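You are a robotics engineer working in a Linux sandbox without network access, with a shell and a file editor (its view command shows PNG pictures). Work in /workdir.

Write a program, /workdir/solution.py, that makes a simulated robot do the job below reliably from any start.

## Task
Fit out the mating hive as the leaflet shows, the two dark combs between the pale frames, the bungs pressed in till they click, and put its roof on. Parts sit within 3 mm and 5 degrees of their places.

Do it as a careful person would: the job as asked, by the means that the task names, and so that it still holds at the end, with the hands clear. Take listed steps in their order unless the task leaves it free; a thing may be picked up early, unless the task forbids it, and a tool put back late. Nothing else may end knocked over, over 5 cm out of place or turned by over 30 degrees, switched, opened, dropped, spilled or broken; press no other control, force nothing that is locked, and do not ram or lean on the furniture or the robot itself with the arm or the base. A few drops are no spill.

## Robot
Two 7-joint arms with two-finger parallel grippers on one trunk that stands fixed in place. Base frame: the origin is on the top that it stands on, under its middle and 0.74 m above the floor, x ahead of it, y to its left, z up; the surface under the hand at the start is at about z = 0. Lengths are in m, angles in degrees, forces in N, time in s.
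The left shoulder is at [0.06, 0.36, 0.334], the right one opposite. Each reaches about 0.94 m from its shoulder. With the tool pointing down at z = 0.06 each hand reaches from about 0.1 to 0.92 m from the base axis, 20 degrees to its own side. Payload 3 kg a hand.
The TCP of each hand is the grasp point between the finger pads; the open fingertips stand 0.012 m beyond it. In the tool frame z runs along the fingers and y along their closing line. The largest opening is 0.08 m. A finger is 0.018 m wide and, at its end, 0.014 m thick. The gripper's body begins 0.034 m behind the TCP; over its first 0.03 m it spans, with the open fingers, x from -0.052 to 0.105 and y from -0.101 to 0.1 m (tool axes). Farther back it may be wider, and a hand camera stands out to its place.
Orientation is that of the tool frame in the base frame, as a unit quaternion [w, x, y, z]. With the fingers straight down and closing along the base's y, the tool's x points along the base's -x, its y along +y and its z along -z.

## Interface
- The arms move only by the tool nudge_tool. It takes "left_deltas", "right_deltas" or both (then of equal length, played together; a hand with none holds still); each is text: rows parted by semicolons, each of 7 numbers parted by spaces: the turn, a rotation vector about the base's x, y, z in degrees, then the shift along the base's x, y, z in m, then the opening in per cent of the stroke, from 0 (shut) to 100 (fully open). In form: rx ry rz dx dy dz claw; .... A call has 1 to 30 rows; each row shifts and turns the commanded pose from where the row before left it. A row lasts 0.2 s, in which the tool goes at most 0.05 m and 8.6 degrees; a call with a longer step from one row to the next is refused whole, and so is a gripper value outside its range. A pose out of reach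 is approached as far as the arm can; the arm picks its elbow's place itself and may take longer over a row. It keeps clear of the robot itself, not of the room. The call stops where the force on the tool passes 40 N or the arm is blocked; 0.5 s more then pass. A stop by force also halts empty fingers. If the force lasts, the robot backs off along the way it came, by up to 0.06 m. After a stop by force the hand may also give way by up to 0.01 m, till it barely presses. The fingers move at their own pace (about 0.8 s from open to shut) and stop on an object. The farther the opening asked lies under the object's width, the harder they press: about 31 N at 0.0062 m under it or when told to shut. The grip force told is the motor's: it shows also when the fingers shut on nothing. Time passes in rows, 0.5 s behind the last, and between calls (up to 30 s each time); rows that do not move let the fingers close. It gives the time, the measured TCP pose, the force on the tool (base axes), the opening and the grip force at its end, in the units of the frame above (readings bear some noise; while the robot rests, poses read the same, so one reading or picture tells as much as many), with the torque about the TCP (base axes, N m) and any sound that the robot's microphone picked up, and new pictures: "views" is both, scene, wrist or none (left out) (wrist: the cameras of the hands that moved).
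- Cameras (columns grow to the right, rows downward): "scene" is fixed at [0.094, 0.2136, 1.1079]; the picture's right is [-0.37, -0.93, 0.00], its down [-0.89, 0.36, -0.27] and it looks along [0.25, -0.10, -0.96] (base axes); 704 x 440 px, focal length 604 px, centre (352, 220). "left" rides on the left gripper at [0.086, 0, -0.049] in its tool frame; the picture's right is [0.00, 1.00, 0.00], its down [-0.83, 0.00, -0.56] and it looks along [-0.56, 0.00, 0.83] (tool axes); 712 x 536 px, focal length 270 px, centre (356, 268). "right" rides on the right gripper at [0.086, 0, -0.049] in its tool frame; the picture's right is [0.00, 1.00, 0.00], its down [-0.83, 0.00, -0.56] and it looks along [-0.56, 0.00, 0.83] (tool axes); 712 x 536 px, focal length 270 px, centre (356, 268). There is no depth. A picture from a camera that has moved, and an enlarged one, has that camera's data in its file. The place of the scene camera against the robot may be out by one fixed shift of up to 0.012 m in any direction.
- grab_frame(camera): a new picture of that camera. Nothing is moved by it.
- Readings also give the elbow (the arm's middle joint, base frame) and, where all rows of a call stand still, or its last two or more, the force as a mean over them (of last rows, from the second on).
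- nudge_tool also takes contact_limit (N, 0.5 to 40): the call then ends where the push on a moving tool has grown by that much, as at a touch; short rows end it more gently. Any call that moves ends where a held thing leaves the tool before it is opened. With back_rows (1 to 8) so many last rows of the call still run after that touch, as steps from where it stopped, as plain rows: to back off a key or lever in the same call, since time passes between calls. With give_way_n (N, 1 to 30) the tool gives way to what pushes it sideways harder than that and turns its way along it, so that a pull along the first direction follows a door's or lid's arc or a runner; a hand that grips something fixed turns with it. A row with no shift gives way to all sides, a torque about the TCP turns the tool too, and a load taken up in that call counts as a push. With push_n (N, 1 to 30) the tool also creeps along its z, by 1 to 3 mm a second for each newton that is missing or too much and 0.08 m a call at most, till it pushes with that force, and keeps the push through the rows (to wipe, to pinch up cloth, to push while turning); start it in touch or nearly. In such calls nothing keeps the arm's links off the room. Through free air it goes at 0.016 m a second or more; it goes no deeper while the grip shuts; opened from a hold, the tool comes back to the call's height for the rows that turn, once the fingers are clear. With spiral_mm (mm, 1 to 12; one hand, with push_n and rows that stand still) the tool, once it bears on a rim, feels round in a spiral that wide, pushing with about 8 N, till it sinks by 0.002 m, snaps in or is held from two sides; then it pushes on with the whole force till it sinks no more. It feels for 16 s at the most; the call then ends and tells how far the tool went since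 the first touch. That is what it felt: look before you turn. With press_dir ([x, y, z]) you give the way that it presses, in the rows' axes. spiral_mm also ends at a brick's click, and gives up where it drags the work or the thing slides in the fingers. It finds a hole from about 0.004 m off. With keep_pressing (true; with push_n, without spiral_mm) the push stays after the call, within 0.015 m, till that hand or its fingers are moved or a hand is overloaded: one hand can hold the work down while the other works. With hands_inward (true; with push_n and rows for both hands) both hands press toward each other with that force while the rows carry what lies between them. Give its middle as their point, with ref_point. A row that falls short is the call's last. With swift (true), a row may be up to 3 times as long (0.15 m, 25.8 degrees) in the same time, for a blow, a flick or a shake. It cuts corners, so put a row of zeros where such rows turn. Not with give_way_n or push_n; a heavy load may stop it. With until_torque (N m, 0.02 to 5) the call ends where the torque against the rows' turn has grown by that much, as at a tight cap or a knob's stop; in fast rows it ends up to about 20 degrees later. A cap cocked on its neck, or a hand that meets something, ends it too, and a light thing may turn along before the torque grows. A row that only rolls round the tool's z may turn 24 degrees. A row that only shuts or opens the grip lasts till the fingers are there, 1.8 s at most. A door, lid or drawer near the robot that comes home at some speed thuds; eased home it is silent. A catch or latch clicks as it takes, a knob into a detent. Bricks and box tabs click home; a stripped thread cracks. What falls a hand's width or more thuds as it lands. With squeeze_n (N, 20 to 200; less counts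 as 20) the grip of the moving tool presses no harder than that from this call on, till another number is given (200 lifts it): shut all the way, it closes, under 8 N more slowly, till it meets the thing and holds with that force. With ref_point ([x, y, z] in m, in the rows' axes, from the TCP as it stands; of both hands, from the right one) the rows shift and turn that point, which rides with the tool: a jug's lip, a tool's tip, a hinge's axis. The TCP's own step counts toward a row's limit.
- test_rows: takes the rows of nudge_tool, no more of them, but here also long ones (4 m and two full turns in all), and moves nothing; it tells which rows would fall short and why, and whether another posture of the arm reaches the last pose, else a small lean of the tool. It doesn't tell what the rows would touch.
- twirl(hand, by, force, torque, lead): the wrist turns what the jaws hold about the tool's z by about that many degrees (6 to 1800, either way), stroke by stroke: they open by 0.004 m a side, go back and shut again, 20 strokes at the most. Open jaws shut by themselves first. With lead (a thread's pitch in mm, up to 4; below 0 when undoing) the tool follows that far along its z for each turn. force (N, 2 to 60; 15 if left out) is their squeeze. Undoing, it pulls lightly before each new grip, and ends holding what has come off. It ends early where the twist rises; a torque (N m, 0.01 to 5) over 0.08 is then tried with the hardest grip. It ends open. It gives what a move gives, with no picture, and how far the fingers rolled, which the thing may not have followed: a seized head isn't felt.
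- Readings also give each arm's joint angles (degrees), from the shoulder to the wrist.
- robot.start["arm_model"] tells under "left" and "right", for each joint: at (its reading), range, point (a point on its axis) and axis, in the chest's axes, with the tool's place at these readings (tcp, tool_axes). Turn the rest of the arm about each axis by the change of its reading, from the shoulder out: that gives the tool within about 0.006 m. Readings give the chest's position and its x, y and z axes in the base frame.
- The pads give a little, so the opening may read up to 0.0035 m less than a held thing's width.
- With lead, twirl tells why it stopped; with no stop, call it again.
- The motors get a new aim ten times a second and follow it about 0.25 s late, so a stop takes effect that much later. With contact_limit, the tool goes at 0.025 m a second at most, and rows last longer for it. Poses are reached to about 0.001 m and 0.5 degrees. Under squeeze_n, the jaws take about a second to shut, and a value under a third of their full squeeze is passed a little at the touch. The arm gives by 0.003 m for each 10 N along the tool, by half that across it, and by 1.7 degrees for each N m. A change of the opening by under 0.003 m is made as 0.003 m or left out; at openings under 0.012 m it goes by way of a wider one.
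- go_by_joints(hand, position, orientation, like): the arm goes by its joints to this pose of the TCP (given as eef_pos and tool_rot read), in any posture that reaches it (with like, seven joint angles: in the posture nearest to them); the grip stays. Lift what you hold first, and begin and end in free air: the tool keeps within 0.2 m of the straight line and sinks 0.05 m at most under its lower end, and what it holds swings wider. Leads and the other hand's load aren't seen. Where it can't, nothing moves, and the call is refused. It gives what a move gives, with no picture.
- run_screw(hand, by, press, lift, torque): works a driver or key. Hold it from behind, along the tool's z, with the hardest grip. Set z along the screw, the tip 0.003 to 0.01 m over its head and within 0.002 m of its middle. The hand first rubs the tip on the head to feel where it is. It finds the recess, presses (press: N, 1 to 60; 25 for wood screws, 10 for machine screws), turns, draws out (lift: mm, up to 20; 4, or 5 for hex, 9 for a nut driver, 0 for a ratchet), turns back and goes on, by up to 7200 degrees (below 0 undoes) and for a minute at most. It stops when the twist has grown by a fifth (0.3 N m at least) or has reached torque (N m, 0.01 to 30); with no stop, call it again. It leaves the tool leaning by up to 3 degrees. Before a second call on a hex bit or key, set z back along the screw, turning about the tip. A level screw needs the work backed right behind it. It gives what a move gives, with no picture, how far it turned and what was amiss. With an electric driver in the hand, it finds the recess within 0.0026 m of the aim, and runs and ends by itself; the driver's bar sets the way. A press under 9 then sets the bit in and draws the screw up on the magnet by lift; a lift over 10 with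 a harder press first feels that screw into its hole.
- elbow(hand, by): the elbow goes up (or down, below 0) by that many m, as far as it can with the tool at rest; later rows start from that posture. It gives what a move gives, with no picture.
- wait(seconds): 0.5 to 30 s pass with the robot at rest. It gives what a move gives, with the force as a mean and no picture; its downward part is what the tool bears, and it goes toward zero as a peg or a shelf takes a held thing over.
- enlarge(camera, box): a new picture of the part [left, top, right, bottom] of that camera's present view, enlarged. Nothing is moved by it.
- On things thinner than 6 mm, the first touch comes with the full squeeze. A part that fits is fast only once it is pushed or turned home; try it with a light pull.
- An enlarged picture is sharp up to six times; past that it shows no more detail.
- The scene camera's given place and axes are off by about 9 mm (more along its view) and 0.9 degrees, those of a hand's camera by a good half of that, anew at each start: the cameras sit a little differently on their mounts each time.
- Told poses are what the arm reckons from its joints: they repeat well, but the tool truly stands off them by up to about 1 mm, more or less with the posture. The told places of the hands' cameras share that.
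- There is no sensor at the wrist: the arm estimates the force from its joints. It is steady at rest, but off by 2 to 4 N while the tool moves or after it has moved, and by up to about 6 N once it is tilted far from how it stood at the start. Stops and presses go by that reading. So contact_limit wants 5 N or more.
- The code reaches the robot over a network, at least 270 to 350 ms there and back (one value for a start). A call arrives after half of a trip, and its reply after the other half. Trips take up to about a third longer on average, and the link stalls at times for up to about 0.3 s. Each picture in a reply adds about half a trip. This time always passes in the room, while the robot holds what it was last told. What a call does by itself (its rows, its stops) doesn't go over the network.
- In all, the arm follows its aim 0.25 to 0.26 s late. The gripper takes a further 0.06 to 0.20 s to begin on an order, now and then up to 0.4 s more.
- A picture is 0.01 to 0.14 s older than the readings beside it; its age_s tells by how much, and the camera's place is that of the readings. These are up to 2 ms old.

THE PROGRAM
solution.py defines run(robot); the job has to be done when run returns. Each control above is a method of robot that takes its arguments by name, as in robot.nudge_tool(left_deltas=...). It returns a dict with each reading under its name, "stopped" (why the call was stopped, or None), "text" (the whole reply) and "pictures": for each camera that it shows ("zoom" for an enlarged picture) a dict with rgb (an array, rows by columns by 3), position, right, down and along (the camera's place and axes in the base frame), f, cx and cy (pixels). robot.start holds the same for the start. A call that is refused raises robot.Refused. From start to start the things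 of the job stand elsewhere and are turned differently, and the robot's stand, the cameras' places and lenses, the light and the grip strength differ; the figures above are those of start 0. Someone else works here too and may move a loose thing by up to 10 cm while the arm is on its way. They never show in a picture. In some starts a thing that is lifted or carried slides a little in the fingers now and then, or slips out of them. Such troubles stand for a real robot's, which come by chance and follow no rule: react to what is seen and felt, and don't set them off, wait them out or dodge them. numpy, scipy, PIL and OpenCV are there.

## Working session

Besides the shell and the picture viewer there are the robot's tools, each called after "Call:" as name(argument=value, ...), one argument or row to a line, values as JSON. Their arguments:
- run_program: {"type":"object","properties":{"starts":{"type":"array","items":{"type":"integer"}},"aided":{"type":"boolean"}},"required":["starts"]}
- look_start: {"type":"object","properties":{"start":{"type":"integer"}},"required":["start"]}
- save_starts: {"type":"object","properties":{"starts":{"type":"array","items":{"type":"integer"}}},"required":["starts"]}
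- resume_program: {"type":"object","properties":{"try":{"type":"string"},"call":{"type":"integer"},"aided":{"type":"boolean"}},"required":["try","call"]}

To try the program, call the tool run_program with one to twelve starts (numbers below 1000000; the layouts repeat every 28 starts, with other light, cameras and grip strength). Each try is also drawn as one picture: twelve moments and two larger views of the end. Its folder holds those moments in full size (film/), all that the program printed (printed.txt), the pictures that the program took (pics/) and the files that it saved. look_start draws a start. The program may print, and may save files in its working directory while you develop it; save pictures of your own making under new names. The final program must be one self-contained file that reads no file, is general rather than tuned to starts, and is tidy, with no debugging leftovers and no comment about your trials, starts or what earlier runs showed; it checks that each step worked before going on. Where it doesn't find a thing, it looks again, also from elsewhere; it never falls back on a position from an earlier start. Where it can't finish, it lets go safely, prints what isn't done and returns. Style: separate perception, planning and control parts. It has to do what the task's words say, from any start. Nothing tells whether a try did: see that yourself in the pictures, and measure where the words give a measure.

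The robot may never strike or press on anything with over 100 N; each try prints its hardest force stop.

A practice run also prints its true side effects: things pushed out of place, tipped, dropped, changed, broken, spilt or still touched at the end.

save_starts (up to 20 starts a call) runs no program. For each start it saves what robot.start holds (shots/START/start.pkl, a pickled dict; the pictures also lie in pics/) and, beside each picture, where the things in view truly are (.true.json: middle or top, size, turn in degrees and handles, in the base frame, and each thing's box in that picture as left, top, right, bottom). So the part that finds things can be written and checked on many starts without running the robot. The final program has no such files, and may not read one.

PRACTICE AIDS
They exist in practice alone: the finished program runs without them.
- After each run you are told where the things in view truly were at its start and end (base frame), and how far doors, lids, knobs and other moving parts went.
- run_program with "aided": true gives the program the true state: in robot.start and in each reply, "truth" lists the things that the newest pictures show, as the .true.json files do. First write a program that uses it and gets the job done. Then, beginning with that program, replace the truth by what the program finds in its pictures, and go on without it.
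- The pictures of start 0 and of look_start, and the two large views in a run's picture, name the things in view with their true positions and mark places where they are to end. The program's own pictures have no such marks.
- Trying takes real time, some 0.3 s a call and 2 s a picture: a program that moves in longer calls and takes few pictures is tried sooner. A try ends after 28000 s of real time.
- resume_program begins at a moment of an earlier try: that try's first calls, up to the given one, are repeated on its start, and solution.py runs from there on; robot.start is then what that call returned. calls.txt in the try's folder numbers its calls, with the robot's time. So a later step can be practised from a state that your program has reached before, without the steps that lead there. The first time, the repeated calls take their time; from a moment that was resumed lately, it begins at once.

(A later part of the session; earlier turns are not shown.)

```bash
cd /workdir; sed -n 1,360p src/f_planner.py
```

```text
@dataclass
class Grasp:
    hold: Hold
    tool: np.ndarray  # the tool's pose in the thing's frame
    cost: float

    @property
    def opening(self):
        return (self.hold.width + self.hold.spare) * MM


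@dataclass
class Stroke:
    """A way of the tool, in straight legs, between a thing and free air."""
    way: list  # the tool's poses from the contact to the entry
    path: np.ndarray  # the postures along it
    rest: np.ndarray  # the other arm's posture meanwhile
    cost: float

    @property
    def contact(self):
        return self.way[0]

    @property
    def entry(self):
        return self.way[-1]


@dataclass
class Meeting:
    """The other hand takes a thing over."""
    hand: object
    grasp: Grasp
    arrive: Stroke = None
    leave: Stroke = None


@dataclass
class Slide:
    """One hand presses on a thing and moves it over the table."""
    hand: object
    stroke: Stroke
    cost: float
    opening: float
    motions: list = ()  # from the thing's pose to where it is to be after each leg


@dataclass
class Berth:
    """A place at a wall for a plate that lies flat. Both frames stand on the table, with x across the plate."""
    wall: Thing
    foot: np.ndarray  # at the wall
    edge: np.ndarray  # at the middle of the plate's edge that is to lie there
    depth: float
    width: float

    THICKNESS = 6 * MM

    @property
    def swing(self):
        return wrap(heading(self.foot[:, 0]) - heading(self.edge[:, 0]))

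    @property
    def corner(self):
        """Where on the edge the corner lies that meets the wall first."""
        return -np.copysign(self.width / 2, self.swing)

    def docking(self, standoff):
        """The motions that bring that corner to the wall and swing the plate round it."""
        pivot = self.foot @ shift(standoff, self.corner)
        return [pivot @ turn("z", -angle) @ shift(y=-self.corner) @ inverse(self.edge)
                for angle in np.linspace(self.swing, 0, 2 + int(abs(self.swing) / 8))]

    def hinge(self, angle):
        """The edge's frame once the plate has been tipped up by an angle."""
        return self.foot @ shift(self.THICKNESS * np.sin(np.radians(angle))) @ turn("y", -angle)

    def arc(self, attitude, squeeze=0.0):
        """The tool's poses while its fingertips raise the far edge, which holds on to them if it is squeezed."""
        poses = []
        for angle in np.r_[0:20:1.0, 20:91:2.5]:
            inward, shorter = squeeze * np.interp(angle, (0, 50), (0, 2)), squeeze * np.interp(angle, (35, 65), (0, 1))
            tips = apply(self.hinge(angle), [self.depth - shorter, 0, 1.2 * MM])
            poses.append(shift(*tips + (9 * MM - inward) * self.foot[:3, 0] + fingertip_reach(0) * Z) @ attitude)
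        return poses


@dataclass
class Tipping:
    """One hand tips a plate up against a wall."""
    hand: object
    stroke: Stroke
    cost: float
    berth: Berth


@dataclass
class Transfer:
    """One hand takes a thing and sets it down at a target."""
    hand: object
    grasp: Grasp
    cost: float
    final: bool = True  # whether the target is the part's seat
    pick: Stroke = None  # None if the hand has it already
    meeting: Meeting = None
    place: Stroke = None
    target: np.ndarray = None

    @property
    def fitter(self):
        """The hand that sets the thing down."""
        return self.meeting.hand if self.meeting else self.hand


def tool_down(position, yaw, tilt=0.0):
    """The fingers down; a tilt above 0 lifts the camera's side."""
    return shift(*position) @ turn("z", yaw) @ turn("y", 180 + tilt)


def tool_for_view(mount, target, yaw, pitch, distance):
    """The tool pose that aims its camera at a point, pitched from straight down toward the yaw."""
    tool = tool_down((0, 0, 0), yaw, np.degrees(np.arccos(mount[2, 2])) - pitch)
    return shift(*(target - apply(tool @ mount, [0, 0, distance]))) @ tool


def fingertip_reach(tilt):
    """How far the lowest corner of tilted fingers lies under the TCP."""
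    return (12 * np.cos(np.radians(tilt)) + 9 * np.sin(np.radians(abs(tilt)))) * MM


def grasps(holds, pose, ground=Scene.TABLE):
    """The ways to pinch a thing from above, where the closing line isn't too steep, as deep as the ground allows."""
    for hold in holds:
        closing, point = pose[:3, :3] @ hold.axis, apply(pose, np.array(hold.point) * MM)
        down = unit(closing[2] * closing - Z)
        fingers = Boxes.join([finger_boxes((hold.width + hold.spare) * MM), finger_boxes(hold.width * MM)])
        for flip, tilt in itertools.product(hold.flips, hold.tilts) if abs(closing[2]) < 0.75 else ():
            tool = shift(*point - fingertip_reach(tilt) * down) @ from_axes(flip * closing, down) @ turn("y", tilt)
            lack = 0.7 * MM - fingers.at(shift(*hold.depth * MM * down) @ tool).clearance(ground, 0.7 * MM)
            depth = hold.depth * MM - lack / -down[2]
            if depth > MM:
                yield Grasp(hold, inverse(pose) @ shift(*depth * down) @ tool,
                            hold.cost + (tilt / 22) ** 2 + (tilt < 0) * 0.3)


def landing(thing, pad, attitude, opening):
    """The tool's pose once its lowest fingertips have come down on a thing over a point of it, or None."""
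    fingers = finger_boxes(opening)
    tips = fingers.at(attitude).corners()
    tool = shift(*apply(thing.pose, pad) - tips[tips[:, 2] < tips[:, 2].min() + MM].mean(0) + 0.1 * Z) @ attitude
    for _ in range(12):
        room = fingers.at(tool).clearance(thing.boxes)
        tool = raised(tool, -room)
        if room < 0.2 * MM:
            return tool if PALM.at(tool).clearance(thing.boxes) > 6 * MM else None
    return None


def release_height(part, grasp):
    """How far over its seat the fingers have to let a part go."""
    tips = finger_boxes(grasp.opening).at(part.seat @ grasp.tool).corners()[:, 2].min()
    return max(part.finger_floor * MM - tips, 0.0)


def sphere_gap(boxes, centres, radii):
    distances = boxes.distance(centres.reshape(-1, 3)).reshape(centres.shape[:-1])
    return (distances - radii).min()


def shortest_path(nodes, passable):
    """The indices of the shortest chain of postures from the first to the second, or None."""
    queue, settled = [(0.0, [0])], set()
    while queue:
        _, path = heapq.heappop(queue)
        here = path[-1]
        if here in settled or here and not passable(path[-2], here):
            continue
        if here == 1:
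            return path
        settled.add(here)
        for onward in set(range(len(nodes))) - settled:
            length = np.abs(np.diff(nodes[path + [onward, 1]], axis=0)).max(1).sum()
            heapq.heappush(queue, (length + 30 * len(path), path + [onward]))
    return None


class Planner:
    """Finds postures, ways and grasps that keep clear of the things and of the robot itself."""

    CARRY_HEIGHT = 0.27
    EASY = 7.0  # the cost of a transfer up to which no detour is sought
    LEANS = (((0, 0), (25, 0)), ((-25, 0), (45, 0), (0, 25), (0, -25), (30, 30), (30, -30)))  # tilts and rolls

    def __init__(self, scene, hands):
        self.scene, self.hands = scene, hands
        self.random = np.random.default_rng(0)
        self.failures = []  # hands and contacts of the strokes that went wrong in the present step
        self.endings = {}  # for a part, the ways to seat it after a hand-over

    def other(self, hand):
        return next(other for other in self.hands if other is not hand)

    # ----- clearance

    def gaps(self, hand, postures, body, obstacles, rest, meeting=False):
        """The least gap of an arm to the things, and that of it and its hand to the robot."""
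        other = self.other(hand)
        mine, theirs = hand.arm.spheres(postures), other.arm.spheres(rest)
        my_hand = body.along(hand.arm.tool(postures))
        their_hand = (PALM if meeting else other.body).at(other.arm.tool(rest))
        radii, limb, trunk = Arm.RADII, Arm.LIMB, Arm.TRUNK
        between = np.linalg.norm(mine[:, :, None] - theirs, axis=3) - radii[:, None] - radii
        own = min(sphere_gap(body, apply(inverse(tool), centres[trunk]), radii[trunk])
                  for tool, centres in zip(hand.arm.tool(postures), mine))
        return np.array([sphere_gap(obstacles, mine[:, limb], radii[limb]),
                         min(sphere_gap(their_hand, mine[:, limb], radii[limb]), between.min(), own,
                             sphere_gap(my_hand, theirs, radii), my_hand.clearance(their_hand))])

    def stroke(self, hand, way, opening, obstacles, partner=None):
        """The easiest postures for a way of the tool, given from the contact back to the entry, or None.

        Where the hands meet, partner is the other arm's posture.
        """
        poses = way[:1] + [pose for a, b in zip(way, way[1:]) for pose in line(a, b, step=0.025)]
        fingers = finger_boxes(opening).along(poses).clearance(obstacles)
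        palm = PALM.along(poses).clearance(obstacles)
        first = hand.arm.easy_postures(way[0]) if fingers > 0 and palm > 2 * MM else []
        if not len(first):
            return None
        paths = hand.arm.follow(first, poses)
        strains = hand.arm.strain(paths).max(1) + np.maximum(np.ptp(paths, axis=1).max(1) - 40, 0) / 15
        tightness = 3 * np.exp(-palm / 0.005) + np.exp(-fingers / 0.002)
        tightness += 1.5 * sum(who is hand and close(failed, way[0], 0.04, 20) for who, failed in self.failures)
        meeting = partner is not None
        rests = [partner] if meeting else (self.rest(self.other(hand)), self.rest(self.other(hand), way[0]))
        best = None
        for index in np.argsort(strains)[:(strains < Arm.STRAIN_LIMIT).sum()]:
            for effort, rest in enumerate(rests):
                cost = strains[index] + tightness + effort
                if best is None or cost + 0.4 < best.cost:
                    room = self.gaps(hand, paths[index], hand_boxes(opening), obstacles, rest, meeting)
                    cost += 4 * np.exp(-room.min() / 0.012)
                    if room.min() > 5 * MM and (best is None or cost < best.cost):
                        best = Stroke(way, paths[index], rest, cost)
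        return best

    # ----- ways through free air

    def rest(self, hand, work=None):
        """A posture in which an idle arm is out of the way; with work, its shoulder turns its slim side there."""
        side, shoulder = hand.side, hand.arm.shoulder
        offset = [0.32, side * max(side * (self.scene.centre[1] - shoulder[1]) + 0.45, 0.0), 0.08]
        if work is None:
            return hand.arm.easy_postures(tool_down(shoulder + offset, heading(offset)))[0]
        inward = np.clip(-0.65 * side * heading(work[:3, 3] - shoulder), -10, 60)
        return np.array([inward, -20, -inward - max(abs(heading(offset)), 35), 115, 0, 80, 0])

    def posture(self, hand, tools):
        """The easiest clear posture for any of several tool poses, and that pose."""
        obstacles, rest = self.scene.obstacles([hand.load]), self.other(hand).joints
        options = [(hand.arm.strain(joints) + np.abs(joints - hand.joints).max() / 150, joints, tool)
                   for tool in tools if hand.body.at(tool).clearance(obstacles) >= 0.025
                   for joints in hand.arm.easy_postures(tool, 3)]
        for _, joints, tool in sorted(options, key=lambda option: option[0]):
            if self.gaps(hand, joints[None], hand.body, obstacles, rest).min() > 0.025:
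                return joints, tool
        raise Trouble(f"the {hand.name} arm has no clear posture there")

    def viewpoint(self, hand, target, yaws, pitches, distances):
        """The easiest posture and tool pose among some ways of looking at a point."""
        return self.posture(hand, [tool_for_view(hand.mount, np.array(target), *way)
                                   for way in itertools.product(yaws, pitches, distances)])

    def leg_gaps(self, hand, start, end, obstacles, pits):
        """The least gaps to the things and to the robot on the straight way in joint space."""
        postures = np.linspace(start, end, 3 + int(np.abs(end - start).max() / 4))
        tools = hand.arm.tool(postures)
        places = tools[:, :3, 3]
        if (np.linalg.norm(places - np.linspace(places[0], places[-1], len(places)), axis=1).max() > 0.16
                or places[:, 2].min() < min(places[0, 2], places[-1, 2]) - 0.035
                or any(pit.distance(hand.load_middles(tools)).min() < 0 for pit in pits)):
            return -np.ones(2)
        room = hand.body.along(tools).clearance(obstacles)
        if room < -0.02:
            return -np.ones(2)
        return np.minimum(self.gaps(hand, postures, hand.body, obstacles, self.other(hand).joints), [room, 1])

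    def vias(self, hand, ends, pits):
        """Postures to pass through: first some beside the ends and round the pits, then batches of random ones."""
        tools, beside = hand.arm.tool(ends), []
        corners = np.vstack([np.zeros((0, 3))] + [pit.grown(0.035).corners()[::2] for pit in pits])
        corners[:, 2] = tools[:, 2, 3].max()
        for end, tool in zip(ends, tools):
            offsets = [(0, 0, 0.08), (0, 0, 0.18), (0.1, 0, 0.1), (-0.1, 0, 0.1), (0, 0.15, 0.02), (0, -0.15, 0.02),
                       (0, 0.15, 0.12), (0, -0.15, 0.12), (0.05, 0.1, 0.05), (0.05, -0.1, 0.05), *corners - tool[:3, 3]]
            beside += [hand.arm.follow(end[None], line(tool, shift(*by) @ tool, step=0.05))[0, -1] for by in offsets]
        yield beside + [ends.mean(0)] + ([] if self.scene.centre is None else [self.rest(hand)])
        for _ in range(1 if pits else 3):
            shares = np.clip(self.random.uniform(-0.5, 1.5, (40, 1)), 0, 1)
            scatter = self.random.uniform(5, 25, (40, 1)) * self.random.standard_normal((40, 7))
            yield ends[0] + shares * (ends[1] - ends[0]) + scatter

    def route_round(self, hand, goal, pits):
        """Postures by which an arm gets to a goal while its load keeps off some pits, or None."""
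        obstacles, nodes = self.scene.obstacles([hand.load]), [np.array(hand.joints), goal]

        @lru_cache(None)
        def room(one, two):
            return self.leg_gaps(hand, nodes[one], nodes[two], obstacles, pits)

        def passable(one, two):
            tightest = np.minimum(room(one, one), room(two, two))
            return (room(one, two) >= np.minimum(0.023, tightest - 0.2 * np.abs(tightest) - 0.5 * MM)).all()

        if room(1, 1).min() < MM:
            return None
        if passable(0, 1):
            return [goal]
        for vias in self.vias(hand, np.array(nodes), pits):
            nodes += [via for via in vias if hand.arm.strain(via) < 1.5 * Arm.STRAIN_LIMIT
                      and self.leg_gaps(hand, via, via, obstacles, pits).min() > 0.015]
            path = shortest_path(np.array(nodes), passable)
            if path:
                return [nodes[index] for index in path[1:]]
        return None

    def route(self, hand, goal):
        """Postures by which an arm gets to a goal; a load goes round the open hive where it can."""
        ends = hand.arm.tool(np.array([hand.joints, goal]))
        pits = [pit for pit in (self.scene.pits(hand.load) if hand.load else [])
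                if pit.distance(hand.load_middles(ends)).min() > 0]
        route = pits and self.route_round(hand, goal, pits) or self.route_round(hand, goal, [])
        if not route:
            raise OutOfReach(f"the {hand.name} arm has no clear way")
        return route

    # ----- taking and setting down

    def lifts(self, way, least_rise):
        """A way led on to the height for carrying or, with a penalty, less high: the robot may be in its own way."""
        rises = max(self.CARRY_HEIGHT - way[-1][2, 3], least_rise), least_rise
        return [(penalty, way + [raised(way[-1], rise)]) for penalty, rise in zip((0, 2), rises)]

    def ways_to_seat(self, part, grasp, seat):
        """Ways with penalties. A part that may sink comes in along the hive, lined up with it; the gate before it."""
        drop, hive = release_height(part, grasp), self.scene.hive.pose
        way = [raised(seat @ grasp.tool, height) for height in (drop, part.stops[0] * MM)]
        runs = np.array([-1, 1]) * (HIVE.extent[1][1] + part.shape.extent[1][1] + 0.035) - part.seat[1, 3]
        legs = [(3 * (abs(run) - 0.08), (0, run, 0)) for run in runs] * part.may_sink
        if part.standoff:
            way.append(shift(*0.01 * Z - part.standoff * MM * hive[:3, 0]) @ way[-1])
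            legs += [(penalty + 0.7, leg + 0.035 * Z) for penalty, leg in legs] + [(0.7, (-0.04, 0, 0.05))]
            above, level = self.lifts(way, 0.01)[:1], [(0, way)]
        else:
            above = level = self.lifts(way, max(HIVE_RIM + 20 - part.seat[2, 3] / MM - part.stops[0], 20) * MM)
        return ([(penalty + 2.5 * part.may_sink, way) for penalty, way in above]
                + [(penalty + extra, way + [shift(*hive[:3, :3] @ leg) @ way[-1]])
                   for penalty, way in level for extra, leg in legs])

    def easiest(self, hand, ways, opening, obstacles):
```

```bash
cd /workdir; sed -n 361,720p src/f_planner.py
```

```text
        """The easiest stroke on any of some ways with penalties, or None."""
        best = None
        for penalty, way in sorted(ways, key=lambda entry: entry[0]):
            stroke = None if best and best.cost < penalty + 3 else self.stroke(hand, way, opening, obstacles)
            if stroke and (best is None or stroke.cost + penalty < best.cost):
                best = replace(stroke, cost=stroke.cost + penalty)
        return best

    def pick(self, hand, thing, grasp):
        """The stroke to a grasp: the fingers come from above or, under an overhang, along themselves."""
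        contact, own = thing.pose @ grasp.tool, thing.shape.screens.at(thing.pose)
        shut, obstacles = finger_boxes((grasp.hold.width + 2) * MM).at(contact), self.scene.obstacles([thing])
        if shut.clearance(Boxes.join([own, obstacles])) < 0 or PALM.at(contact).clearance(thing.boxes) < 3 * MM:
            return None
        for back in (unit(Z - contact[2, 1] * contact[:3, 1]), -contact[:3, 2]):
            way = [contact, shift(*0.045 * back) @ contact]
            if hand_boxes(grasp.opening).along(line(*way, step=0.009)).clearance(own) > 0:
                return self.easiest(hand, self.lifts(way, 0.075), grasp.opening, obstacles)
        return None

    def openers(self, thing, final=True):
        """Transfers that so far have only a hand and a grasp."""
        ground = Scene.TABLE if thing.shape.is_at_rest(thing.pose) else self.scene.solids([thing])
        return [Transfer(hand, grasp, grasp.cost, final) for grasp in grasps(thing.holds, thing.pose, ground)
                for hand in self.hands]

    def with_picks(self, thing, plans):
        """Those of some transfers whose hands can take the thing, the easiest first."""
        strokes = [(plan, self.pick(plan.hand, thing, plan.grasp)) for plan in plans]
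        return sorted((replace(plan, pick=stroke, cost=plan.cost + stroke.cost) for plan, stroke in strokes if stroke),
                      key=lambda plan: plan.cost)

    def with_place(self, thing, plan, targets):
        """A transfer led on to the easiest of some targets, or None."""
        obstacles, options = self.scene.obstacles([thing]), []
        for target in targets:
            contact = target @ plan.grasp.tool
            lack = max(MM - finger_boxes(plan.grasp.opening).at(contact).corners()[:, 2].min(), 0)
            if contact[2, 2] < (-0.6 if plan.final else 0.1) and lack < 0.012:
                target, contact = raised(target, lack), raised(contact, lack)
                ways = self.ways_to_seat(thing, plan.grasp, target) if plan.final else self.lifts([contact], 0.1)
                load = thing.shape.boxes.at(inverse(plan.grasp.tool))
                ways = [(penalty, way) for penalty, way in ways if load.at(way[-1]).clearance(obstacles) > 5 * MM
                        and (len(way) < 4 or load.along(line(*way[-2:])).clearance(obstacles) > 5 * MM)]
                place = self.easiest(plan.hand, ways, (plan.grasp.hold.width + 1) * MM, obstacles)
                options += [replace(plan, place=place, target=target, cost=plan.cost + place.cost)] if place else []
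        return min(options, key=lambda option: option.cost, default=None)

    def complete(self, thing, plans, targets):
        """The best of some transfers, given easiest first, that can go on to one of the targets, or None."""
        best = None
        for plan in plans:
            if best and plan.cost + 1 > best.cost:
                break
            best = min(filter(None, (best, self.with_place(thing, plan, targets))), key=lambda p: p.cost, default=None)
        return best

    def to_seat(self, part):
        """The easiest way to bring a part from where it is, maybe in a hand, to its seat, or None."""
        held = [Transfer(hand, hand.grasp, 0.0) for hand in self.hands if hand.load is part]
        plans = held or self.openers(part)
        fitting = [plan for plan in plans if plan.grasp.hold.fits and (part.seat @ plan.grasp.tool)[2, 2] < -0.6]
        direct = self.complete(part, fitting if held else self.with_picks(part, fitting), self.scene.seats(part))
        if direct or part.upright:
            return direct
        plans = self.with_hand_overs(part, plans, (2 if held else 8) * MM)
        for plan in (plans if held else self.with_picks(part, plans))[:6]:
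            meeting = self.meeting(part, plan.hand, plan.grasp, plan.meeting.grasp)
            if meeting:
                return replace(plan, meeting=meeting)
        return None

    # ----- a part that lies on its side, as the gate does, is lifted by one hand and taken over by the other

    def takers(self, part):
        """The easiest transfers by which each hand can seat a part that it has been given."""
        if part not in self.endings:
            seats, self.endings[part] = self.scene.seats(part), []
            fitting = [grasp for grasp in grasps(part.holds, seats[0]) if grasp.hold.fits and grasp.cost < 3.8]
            for hand in self.hands:
                ends = filter(None, (self.with_place(part, Transfer(hand, g, g.cost), seats[:1]) for g in fitting))
                for end, seat in itertools.product(sorted(ends, key=lambda end: end.cost)[:48 // len(seats)], seats):
                    grasp = replace(end.grasp, tool=inverse(seat) @ seats[0] @ end.grasp.tool)
                    self.endings[part].append(replace(end, grasp=grasp, target=seat))
        return self.endings[part]

    def with_hand_overs(self, part, plans, least_gap):
        """Those of some transfers that leave room for the other hand to take the part and go on to the seat."""
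        takers = [(end, hand_boxes(end.grasp.opening).at(end.grasp.tool)) for end in self.takers(part)]
        results = []
        for plan in plans:
            giver = hand_boxes(plan.grasp.opening).at(plan.grasp.tool)
            rooms = [(giver.clearance(taker), end) for end, taker in takers if end.hand is not plan.hand]
            options = [(0.5 * end.cost + 3 * np.exp(-room / 0.008), end) for room, end in rooms if room > least_gap]
            if options:
                cost, end = min(options, key=lambda option: option[0])
                results.append(replace(plan, place=end.place, target=end.target, cost=plan.cost + cost,
                                       meeting=Meeting(end.hand, end.grasp)))
        return results

    def meeting_poses(self, part, given, taken, side):
        """Poses of a part in free air, with penalties, in which each hand comes from its own side."""
        pits, places = Boxes.join(self.scene.pits(part)), []
        for x, y in itertools.product((0.36, 0.43, 0.5, 0.57), np.arange(-0.28, 0.3, 0.07)):
            room = max(pits.distance(np.array([[x, y, 0.32]]))[0], 0)
            places.append((3 * np.exp(-room / 0.03) + 4 * np.hypot(x - 0.45, y), shift(x, y, 0.32)))
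        across, up = unit(given.tool[:3, 2] - taken.tool[:3, 2]), -given.tool[:3, 2] - taken.tool[:3, 2]
        opposed = np.linalg.norm(up) < 0.7
        up = unit(np.cross(across, taken.tool[:3, 1]) if opposed else up)
        local = inverse(shift(*part.shape.middle) @ from_axes(across, up))
        turns = itertools.product(range(0, 360, 45) if opposed else (0, 30, -30), (0, 15, -15), (0, -30, 30))
        turns = [turn("z", swing + 90 - 90 * side) @ turn("x", lean) @ turn("y", roll) for roll, lean, swing in turns]
        places = sorted(places, key=lambda entry: entry[0])[:4] + [(3, shift(0.45, 0, 0.32))]
        return [(penalty, place @ spin @ local) for penalty, place in places for spin in turns]

    def meeting(self, part, giver, given, taken):
        """Where and how the two hands meet."""
        taker, obstacles, best, least = self.other(giver), self.scene.obstacles([part]), None, np.inf
        for penalty, pose in self.meeting_poses(part, given, taken, taker.side):
            if least < penalty + 3:
                break
            give, take = pose @ given.tool, pose @ taken.tool
            held = giver.arm.easy_postures(give, 1)
            arrive = len(held) and self.stroke(taker, [take, take @ shift(z=-0.08)], taken.opening, obstacles, held[0])
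            leave = arrive and self.stroke(giver, [give, give @ shift(z=-0.08)], given.opening, obstacles, arrive.path[0])
            if leave and penalty + arrive.cost + leave.cost < least:
                best, least = Meeting(taker, taken, arrive, leave), penalty + arrive.cost + leave.cost
        return best

    # ----- making room

    def next_move(self, part):
        """The thing to move next for fitting a part, and the way: straight to the seat if that is easy enough."""
        self.endings = {}
        direct = self.to_seat(part)
        if part.pose is None:
            moves = []
        elif direct is None:
            moves = self.ways_out(part)
        else:
            moves = self.detours(part, direct.cost)
        move = next((move for move in moves if move[1]), (part, direct))
        if move[1] is None:
            raise DeadEnd(f"there is no way to take the {part.name} to its seat")
        return move

    def detours(self, part, cost):
        """Things with plans, which may be None, that spare a hard way to the seat or one that keeps going wrong."""
        if len(self.failures) >= 4 and not part.upright:
            self.failures = []
            yield part, self.draw_out(part)
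        if cost > self.EASY:
            limit = min(cost - 2, self.EASY + 1.5)
            detour = self.slide(part, limit) or part.upright and self.relay(part, part, limit)
            yield part, detour if detour and detour.cost < cost else None

    def ways_out(self, part):
        """Things with plans, which may be None, for when a part can't go to its seat from where it lies."""
        yield part, self.stand_up(part) or self.slide(part, np.inf) or self.relay(part, part, np.inf)
        for thing in self.neighbours(part):
            yield thing, self.helps(part, thing, None) and self.relay(thing, part, np.inf) or None
        yield part, self.draw_out(part)

    def neighbours(self, part):
        """The other parts that stand on the table or have fallen near a part, the nearest first."""
        loose = [other for other in self.scene.known([part])
                 if other.lays and (other.pose[2, 3] < 4 * MM or not other.upright)]
        gaps = [(other.boxes.clearance(part.boxes, 0.15), other) for other in loose]
        return [other for distance, other in sorted(gaps, key=lambda entry: entry[0]) if distance < 0.12]

    def helps(self, part, moved, spot):
        """Whether a part can be taken, or slid free, once another thing stands at a spot."""
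        with moved.imagined_at(spot):
            return bool(self.to_seat(part) or self.stand_up(part) or self.slide(part, np.inf))

    def outreach(self, point):
        """How far a place lies from the nearer arm's foot."""
        return min(np.linalg.norm((point - hand.arm.shoulder)[:2]) for hand in self.hands)

    def remoteness(self, point):
        """A cost for places that lie too near to an arm's foot or too far from both."""
        return 30 * max(0.3 - self.outreach(point), 0) + 10 * max(self.outreach(point) - 0.62, 0)

    def glide_test(self, part):
        """A test for poses of a part: on the table, and no nearer to any thing than is safe or than the part now is."""
        sets = [thing.boxes for thing in self.scene.known([part])] + [self.scene.obstacles(self.scene.things, False)]
        limits = [(boxes, min(part.boxes.clearance(boxes) - 1.5 * MM, 6 * MM)) for boxes in sets]
        return lambda poses: (abs(poses[-1][1, 3] - self.scene.centre[1]) < 0.6
                              and all(part.shape.boxes.along(poses).clearance(boxes) > least for boxes, least in limits))

    def free_motions(self, part, longest):
        """The straight ways over the table that are free for a part, each with a cost."""
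        clear = self.glide_test(part)
        for way in range(0, 360, 15):
            reached = part.pose
            for distance in (0.03, 0.05, 0.075, 0.1, 0.14, 0.19, 0.25, 0.32):
                motion = shift(*distance * turn("z", way)[:3, 0])
                if distance > longest or not clear(line(reached, motion @ part.pose, 0.01)):
                    break
                reached = motion @ part.pose
                yield 8 * distance + self.remoteness(apply(motion, part.middle)), motion

    def motions_to_picks(self, part, plans, limit):
        """Motions after which one of some transfers can begin at a cost under a limit, the best first."""
        plans = sorted(plans, key=lambda plan: plan.cost)[:60]
        obstacles, options, rated = self.scene.obstacles([part], table=False), [], []
        for effort, motion in self.free_motions(part, 0.33):
            end = motion @ part.pose
            rooms = [hand_boxes(plan.grasp.opening).at(end @ plan.grasp.tool).clearance(obstacles) for plan in plans]
            roomy = sorted(((plan.cost + 10 * np.exp(-room / 0.01), plan) for room, plan in zip(rooms, plans)
                            if room > 7 * MM), key=lambda entry: entry[0])
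            options += [(effort + roomy[0][0], effort, motion, [plan for _, plan in roomy[:8]])] if roomy else []
        for _, effort, motion, plans in sorted(options, key=lambda option: option[0])[:40]:
            with part.imagined_at(motion @ part.pose):
                rated += [(effort + plan.cost, motion) for plan in self.with_picks(part, plans)[:1] if plan.cost < limit]
        return [motion for _, motion in sorted(rated, key=lambda entry: entry[0])[:12]]

    def slide(self, part, limit):
        """A way to slide a low part to where bringing it to its seat costs less than the limit, or None."""
        presses = self.presses(part, part.pads) if part.boxes.corners()[:, 2].max() < 0.07 else []
        if not presses:
            return None
        plans = self.openers(part)
        plans = (filter(None, (self.with_place(part, plan, self.scene.seats(part)) for plan in plans)) if part.upright
                 else self.with_hand_overs(part, plans, 12 * MM))
        slides = (self.press_and_slide(part, presses, [motion]) for motion in self.motions_to_picks(part, plans, limit))
        return next(filter(None, slides), None)

    def draw_out(self, part):
        """A way to slide a part to where a hand can take it or, failing that, further into the open; or None."""
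        presses, obstacles = self.presses(part, part.pads), self.scene.obstacles([part], table=False)
        if not presses:
            return None

        def crowding(motion):
            return 8 * np.exp(-max(part.boxes.at(motion).clearance(obstacles, 0.15), 0) / 0.05)

        leans, present = self.scene.leans(part), crowding(np.eye(4)) + self.remoteness(part.middle)
        rated = [(effort + crowding(motion), motion) for effort, motion in self.free_motions(part, 0.12 if leans else 0.33)]
        motions = [] if leans else self.motions_to_picks(part, self.openers(part), np.inf)
        motions += [motion for cost, motion in sorted(rated, key=lambda entry: entry[0])[:30] if cost < present - 0.3]
        return next(filter(None, (self.press_and_slide(part, presses, [motion]) for motion in motions)), None)

    def presses(self, part, pads):
        """The easiest ways to set the fingertips on a part; leaning far, or with one finger, only if there are few."""
        obstacles, slides = self.scene.obstacles([part]), []
        for leans in self.LEANS:
            ways = itertools.product(enumerate(pads), range(0, 360, 30), leans) if len(slides) < 8 else ()
            for (rank, pad), yaw, (tilt, roll) in ways:
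                attitude, opening = tool_down((0, 0, 0), yaw, tilt) @ turn("x", roll), 0.08 * bool(roll)
                contact = landing(part, np.array(pad) * MM, attitude, opening)
                for hand in self.hands if contact is not None else ():
                    stroke = self.stroke(hand, [raised(contact, rise) for rise in (0, 0.045, 0.12)], opening, obstacles)
                    penalty = 0.6 * min(rank, 1) + np.hypot(tilt, roll) / 20
                    slides += [Slide(hand, stroke, stroke.cost + penalty, opening)] if stroke else []
        return sorted(slides, key=lambda slide: slide.cost)[:16]

    def press_and_slide(self, part, presses, motions):
        """The easiest of some presses that can go on through motions, or None. A part that leans may sink meanwhile."""
        obstacles, slides = self.scene.obstacles([part]), []
        for press in presses:
            way = press.stroke.way
            fall = np.clip(way[0][2, 3] - 0.037, 0, 0.03) * self.scene.leans(part)
            legs = [raised(motion @ way[0], -fall) for motion in motions[::-1]]
            stroke = self.stroke(press.hand, [motions[-1] @ way[-1], *legs, *way], press.opening, obstacles)
            if stroke:
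                slides.append(replace(press, stroke=replace(stroke, way=way), cost=stroke.cost + press.cost, motions=motions))
        return min(slides, key=lambda slide: slide.cost, default=None)

    # ----- the excluder can't be pinched where it lies flat: it is slid to a wall and tipped up against it

    def berths(self, part):
        """The berths to which a flat plate can glide, the nearest first."""
        sizes, clear, rated = np.ptp(part.shape.extent, axis=0)[[0, 2]], self.glide_test(part), []
        for (wall, foot, half), quarter in itertools.product(self.scene.walls(), range(4)):
            depth, width = np.roll(sizes, quarter)
            edge = shift(*part.middle[:2]) @ turn("z", heading(part.pose[:, 0]) + 90 * quarter) @ shift(-depth / 2)
            for along in [(inverse(foot) @ edge)[1, 3], *np.linspace(0.025 - half, half - 0.025, 9)]:
                berth = Berth(wall, foot @ shift(y=along), edge, depth, width)
                way = [motion @ part.pose for motion in [np.eye(4), *berth.docking(7 * MM)]]
                if (abs(along) < half - 0.015 and abs(berth.swing) < 55
                        and clear([pose for a, b in zip(way, way[1:]) for pose in line(a, b, 0.01)])):
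                    distance = np.linalg.norm((berth.foot - edge)[:3, 3])
                    rated.append((10 * distance + abs(berth.swing) / 30 + (depth > width) * (distance > 0.01), berth))
        return [berth for _, berth in sorted(rated, key=lambda entry: entry[0])]

    def tipping(self, part, berth):
        """The easiest way to tip a plate up from a berth, or None."""
        obstacles, options = self.scene.obstacles([part]), []
        for hand, half_turn in itertools.product(self.hands, (0, 180)):
            arc = berth.arc(tool_down((0, 0, 0), heading(berth.foot[:, 0]) + half_turn))
            way = [shift(*9 * MM * berth.foot[:3, 0] + rise * Z) @ arc[0] for rise in (0, 0.045, 0.12)]
            stroke = self.stroke(hand, [raised(arc[-1], 0.07), *arc[::-4], *way], 0.0, obstacles)
            options += [Tipping(hand, replace(stroke, way=way), stroke.cost, berth)] if stroke else []
        return min(options, key=lambda option: option.cost, default=None)

    def stand_up(self, part):
        """The next move toward standing a flat plate up where a hand can take it, or None."""
        presses = {}
        for berth in self.berths(part)[:60] if self.scene.lies_flat(part) else ():
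            with part.imagined_at(part.shape.right_way_up(berth.hinge(90) @ inverse(berth.edge) @ part.pose)):
                free = part.boxes.clearance(self.scene.obstacles([part, berth.wall], table=False)) > 4 * MM
                tipping = free and self.tipping(part, berth)
                if not tipping or not self.to_seat(part):
                    continue
            if close(berth.foot, berth.edge, 6 * MM, 3):
                return tipping
            spots = [(along * berth.depth, -across * berth.corner, 0) for along, across in ((0.5, 0.6), (0.8, 0.6))]
            pads = tuple(map(tuple, np.rint(apply(inverse(part.pose) @ berth.edge, spots) / MM)))
            presses[pads] = presses[pads] if pads in presses else self.presses(part, pads)
            slide = self.press_and_slide(part, presses[pads], berth.docking(-2 * MM))
            if slide:
                return slide
        return None

    # ----- setting a thing aside

    def free_spots(self, thing, lay, hand, near):
        """Pairs of opposite poses in which a hand can lay a thing on the table to be taken up again, the best first."""
        obstacles, front = self.scene.obstacles([thing], table=False), apply(self.scene.hive.pose, [-0.1, 0, 0])
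        tall = Boxes.join(other.boxes for other in self.scene.known([thing]) if other.shape is not BUNG)
        lay, spots = shift(*-apply(lay, thing.shape.middle)[:2]) @ lay, []
        for x, y, yaw in itertools.product(np.arange(0.2, 0.68, 0.04), np.arange(-0.56, 0.6, 0.04), (0, 90)):
            point = np.array([x, self.scene.centre[1] + y, 0])
            pair = [shift(*point) @ turn("z", yaw + half) @ lay for half in (0, 180)]
            boxes, outreach = thing.shape.boxes.at(pair[0]), self.outreach(point)
            if (outreach > 0.24 and 0.24 < np.linalg.norm((point - hand.arm.shoulder)[:2]) < 0.76
                    and np.linalg.norm(point - front) > 0.22 and boxes.clearance(obstacles) > 0.02):
                spots.append((3 * np.exp(-boxes.clearance(tall, 0.1) / 0.04) + 12 * max(0.34 - outreach, 0)
                              + np.linalg.norm(point - near) + abs(point[1]) * (lay[2, 2] < 0.9), pair))
        return [pair for _, pair in sorted(spots, key=lambda entry: entry[0])]

    def relay(self, moved, part, limit):
        """A way to set a thing down on a free spot from which it can be fitted, and which frees a part; or None."""
        for lay in moved.lays:
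            plans = [plan for plan in self.openers(moved, final=False)
                     if (lay @ plan.grasp.tool)[2, 2] < 0.1 and abs((lay @ plan.grasp.tool)[2, 1]) < 0.5]
            picks, tries = self.with_picks(moved, plans), 8
            for pair in self.free_spots(moved, lay, picks[0].hand, moved.middle)[:30] if picks else ():
                plan = tries > 0 and self.complete(moved, picks[:16], pair)
                if plan:
                    with moved.imagined_at(plan.target):
                        onward = self.to_seat(moved)
                    tries -= not moved.upright
                    if onward and onward.cost < min(limit, self.EASY + 1.5 + 3 * bool(onward.meeting)):
                        if moved is part or self.helps(part, moved, plan.target):
                            return plan
                        tries -= 3
        return None

    def putting_back(self, hand):
        """A way to set a held thing down: where it lay, on a free spot, or at the worst just as it hangs."""
        thing, plan = hand.load, Transfer(hand, hand.grasp, 0.0, final=False)
        hanging = raised(hand.load_pose, -thing.shape.boxes.at(hand.load_pose).corners()[:, 2].min())
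        spots = (pair for lay in [*thing.lays, hanging] for pair in self.free_spots(thing, lay, hand, hanging[:3, 3])[:12])
        for targets in itertools.chain([[hand.origin]] * (hand.origin is not None), spots):
            result = self.with_place(thing, plan, targets)
            if result:
                return result
        raise DeadEnd(f"there is no way to put the {thing.name} back")
```

```bash
cd /workdir; cat src/g_control.py
```

```text
# =====================================================================================
# Control
# =====================================================================================

class Link:
    """The robot's interface and its latest reply."""

    def __init__(self, robot):
        self.robot, self.reply = robot, robot.start
        self.clicks = 0

    def call(self, control, **arguments):
        try:
            reply = getattr(self.robot, control)(**arguments)
        except self.robot.Refused as refusal:
            raise OutOfReach(f"{control} was refused: {refusal}") from None
        self.clicks += any(sound in str(reply.get("heard")) for sound in ("click", "snap"))
        self.reply = {**self.reply, **reply}
        return self.reply


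class Hand:
    """One arm with its gripper and camera."""

    STROKE = 0.08

    def __init__(self, link, name):
        self.link, self.name = link, name
        self.arm = Arm(link.reply["arm_model"][name], np.array(link.reply["chest position"]))
        self.side = np.sign(self.arm.shoulder[1])
        self.camera, self.mount = Camera(), inverse(self.tool) @ camera_pose(link.reply["pictures"][name])
        self.aim, self.opening = self.tool, self.STROKE
        self.load = self.grasp = self.origin = None  # what it holds, how, and where that lay
        self.stroke = None  # the straight way that the tool is on

    def _reading(self, name):
        return np.array(self.link.reply[f"{self.name}_{name}"])

    @property
    def tool(self):
        pose = shift(*self._reading("eef_pos"))
        pose[:3, :3] = Rotation.from_quat(np.roll(self._reading("tool_rot"), -1)).as_matrix()
        return pose

    @property
    def joints(self):
        return self._reading("joint angles")

    @property
    def width(self):
        return float(self._reading("grip_width"))

    @property
    def force(self):
        return self._reading("force")

    @property
    def body(self):
        """The hand and what it holds, in the tool frame."""
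        held = [self.load.shape.boxes.at(inverse(self.grasp.tool))] if self.load else []
        return Boxes.join([hand_boxes(self.width)] + held)

    @property
    def load_pose(self):
        return self.tool @ inverse(self.grasp.tool)

    def load_middles(self, tools):
        """Where the middle of the load is at several poses of the tool."""
        return tools[:, :3] @ inverse(self.grasp.tool) @ np.r_[self.load.shape.middle, 1]

    @property
    def holds_on(self):
        return self.width > MM and abs(self.width - self.grasp.hold.width * MM + MM) < 4 * MM

    def go(self, posture, tool=None):
        """Go to a posture by the joints; in two halves if the robot finds no way for the whole."""
        try:
            self._go(posture, tool)
        except OutOfReach:
            self._go((self.joints + posture) / 2)
            self._go(posture, tool)

    def _go(self, posture, tool=None):
        tool = self.arm.tool(posture) if tool is None else tool
        reply = self.link.call("go_by_joints", hand=self.name, position=tool[:3, 3].tolist(), like=posture.tolist(),
                               orientation=np.roll(Rotation.from_matrix(tool[:3, :3]).as_quat(), 1).tolist())
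        arrived = not reply["stopped"] and gap(tool, self.tool)[0] < 0.01
        self.aim = tool if arrived else self.tool
        self.check_load()
        if not arrived:
            raise Trouble(f"the {self.name} arm didn't arrive: {reply['stopped']}")

    def play(self, poses, **options):
        """Move through poses, one a row. Returns why it stopped early, or None."""
        for first in range(0, len(poses), 30):
            way = [self.aim] + poses[first:first + 30]
            rows = [(*rotation_between(a, b), *(b - a)[:3, 3], 100 * self.opening / self.STROKE)
                    for a, b in zip(way, way[1:])]
            text = "; ".join(" ".join(f"{value:.6f}" for value in row) for row in rows)
            reply = self.link.call("nudge_tool", **{f"{self.name}_deltas": text}, views="none", **options)
            self.aim = way[-1]
            if reply["stopped"] or "out of reach" in reply["text"]:
                fine = [pose for a, b in zip(way, way[1:]) for pose in line(a, b, step=0.25 * MM)]
                self.aim = min(fine, key=lambda pose: np.linalg.norm((pose - self.tool)[:3, 3]))
            self.check_load()
            if reply["stopped"] and "blocked" not in reply["stopped"]:
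                return reply["stopped"]
            if reply["stopped"] or "out of reach" in reply["text"]:
                raise OutOfReach(f"the {self.name} hand can't reach its aim")
        return None

    def move(self, pose, step=0.03):
        """Move straight through free air."""
        reason = self.play(line(self.aim, pose, step, angle=6.0))
        if reason:
            raise Trouble(f"the {self.name} hand was stopped: {reason}")
        if gap(self.aim, self.tool)[0] > 1.5 * MM:
            self.aim = self.tool

    def feel(self, poses, force=6.0, step=0.004):
        """Move slowly through poses. Returns whether a touch ended the move."""
        way = [self.aim] + poses
        reason = self.play([pose for a, b in zip(way, way[1:]) for pose in line(a, b, step, 2.0)], contact_limit=force)
        return reason is not None

    def rub(self, poses, depth, press):
        """Feel down by up to a depth, press on a little, and go through poses at that height. Returns whether it did."""
        if not self.feel([raised(self.aim, -depth)], 5.0, 0.7 * MM):
            return False
        pressed = raised(self.aim, -press)
        way = line(self.aim, pressed, 0.6 * MM) + [raised(pose, (pressed - pose)[2, 3]) for pose in poses]
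        return not self.play(way + [raised(way[-1], press + MM)])

    def spiral(self, width, force):
        """Press down and feel round until the load sinks into a hole."""
        self.play([self.aim], push_n=force, spiral_mm=width / MM, press_dir=[0, 0, -1])
        self.aim = self.tool

    def trimmed(self, pose):
        """The aim that brings the tool to a pose, given how far it now lags its aim."""
        aim = pose.copy()
        aim[:3, :3] = self.aim[:3, :3] @ self.tool[:3, :3].T @ pose[:3, :3]
        return shift(*(self.aim - self.tool)[:3, 3]) @ aim

    def set_opening(self, opening):
        self.opening = float(np.clip(opening, 0.0, self.STROKE))
        self.play([self.aim])

    def grip(self, thing, grasp):
        self.set_opening(0.0)
        self.grasp = grasp
        if not self.holds_on or self.width > (grasp.hold.width + 1.8) * MM:
            self.set_opening(grasp.opening)
            raise Trouble(f"the {self.name} hand missed the {thing.name}")
        self.load, self.origin, thing.pose = thing, thing.pose, None

    def let_go(self, spare=None):
        self.load = None
        self.set_opening(self.grasp.opening if spare is None else self.grasp.hold.width * MM + spare)

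    def check_load(self):
        if self.load and not self.holds_on:
            thing = self.load
            thing.lost_at = self.load_middles(self.tool[None])[0]
            self.let_go()
            raise Slip(f"the {thing.name} slipped out of the {self.name} hand")

    def look(self, other):
        """A picture by this hand's camera."""
        picture = self.link.call("grab_frame", camera=self.name)["pictures"][self.name]
        return View(picture, self.camera, self._screens(other))

    def _screens(self, other):
        """The parts of the robot that can be in this camera's way."""
        own = Boxes.join([finger_boxes(self.width).grown(MM), Boxes.of([(-33, 26, -105, 105, -125, -34)])]).at(self.tool)
        centres = np.vstack([self.arm.spheres(self.joints)[Arm.TRUNK], other.arm.spheres(other.joints)])
        radii = np.r_[Arm.RADII[Arm.TRUNK], Arm.RADII]
        links = Boxes(centres, np.tile(np.eye(3), (len(radii), 1, 1)), np.outer(radii, np.ones(3)))
        return Boxes.join([own, links, hand_boxes(other.width).at(other.tool), Scene.POST, Scene.FEET])
```

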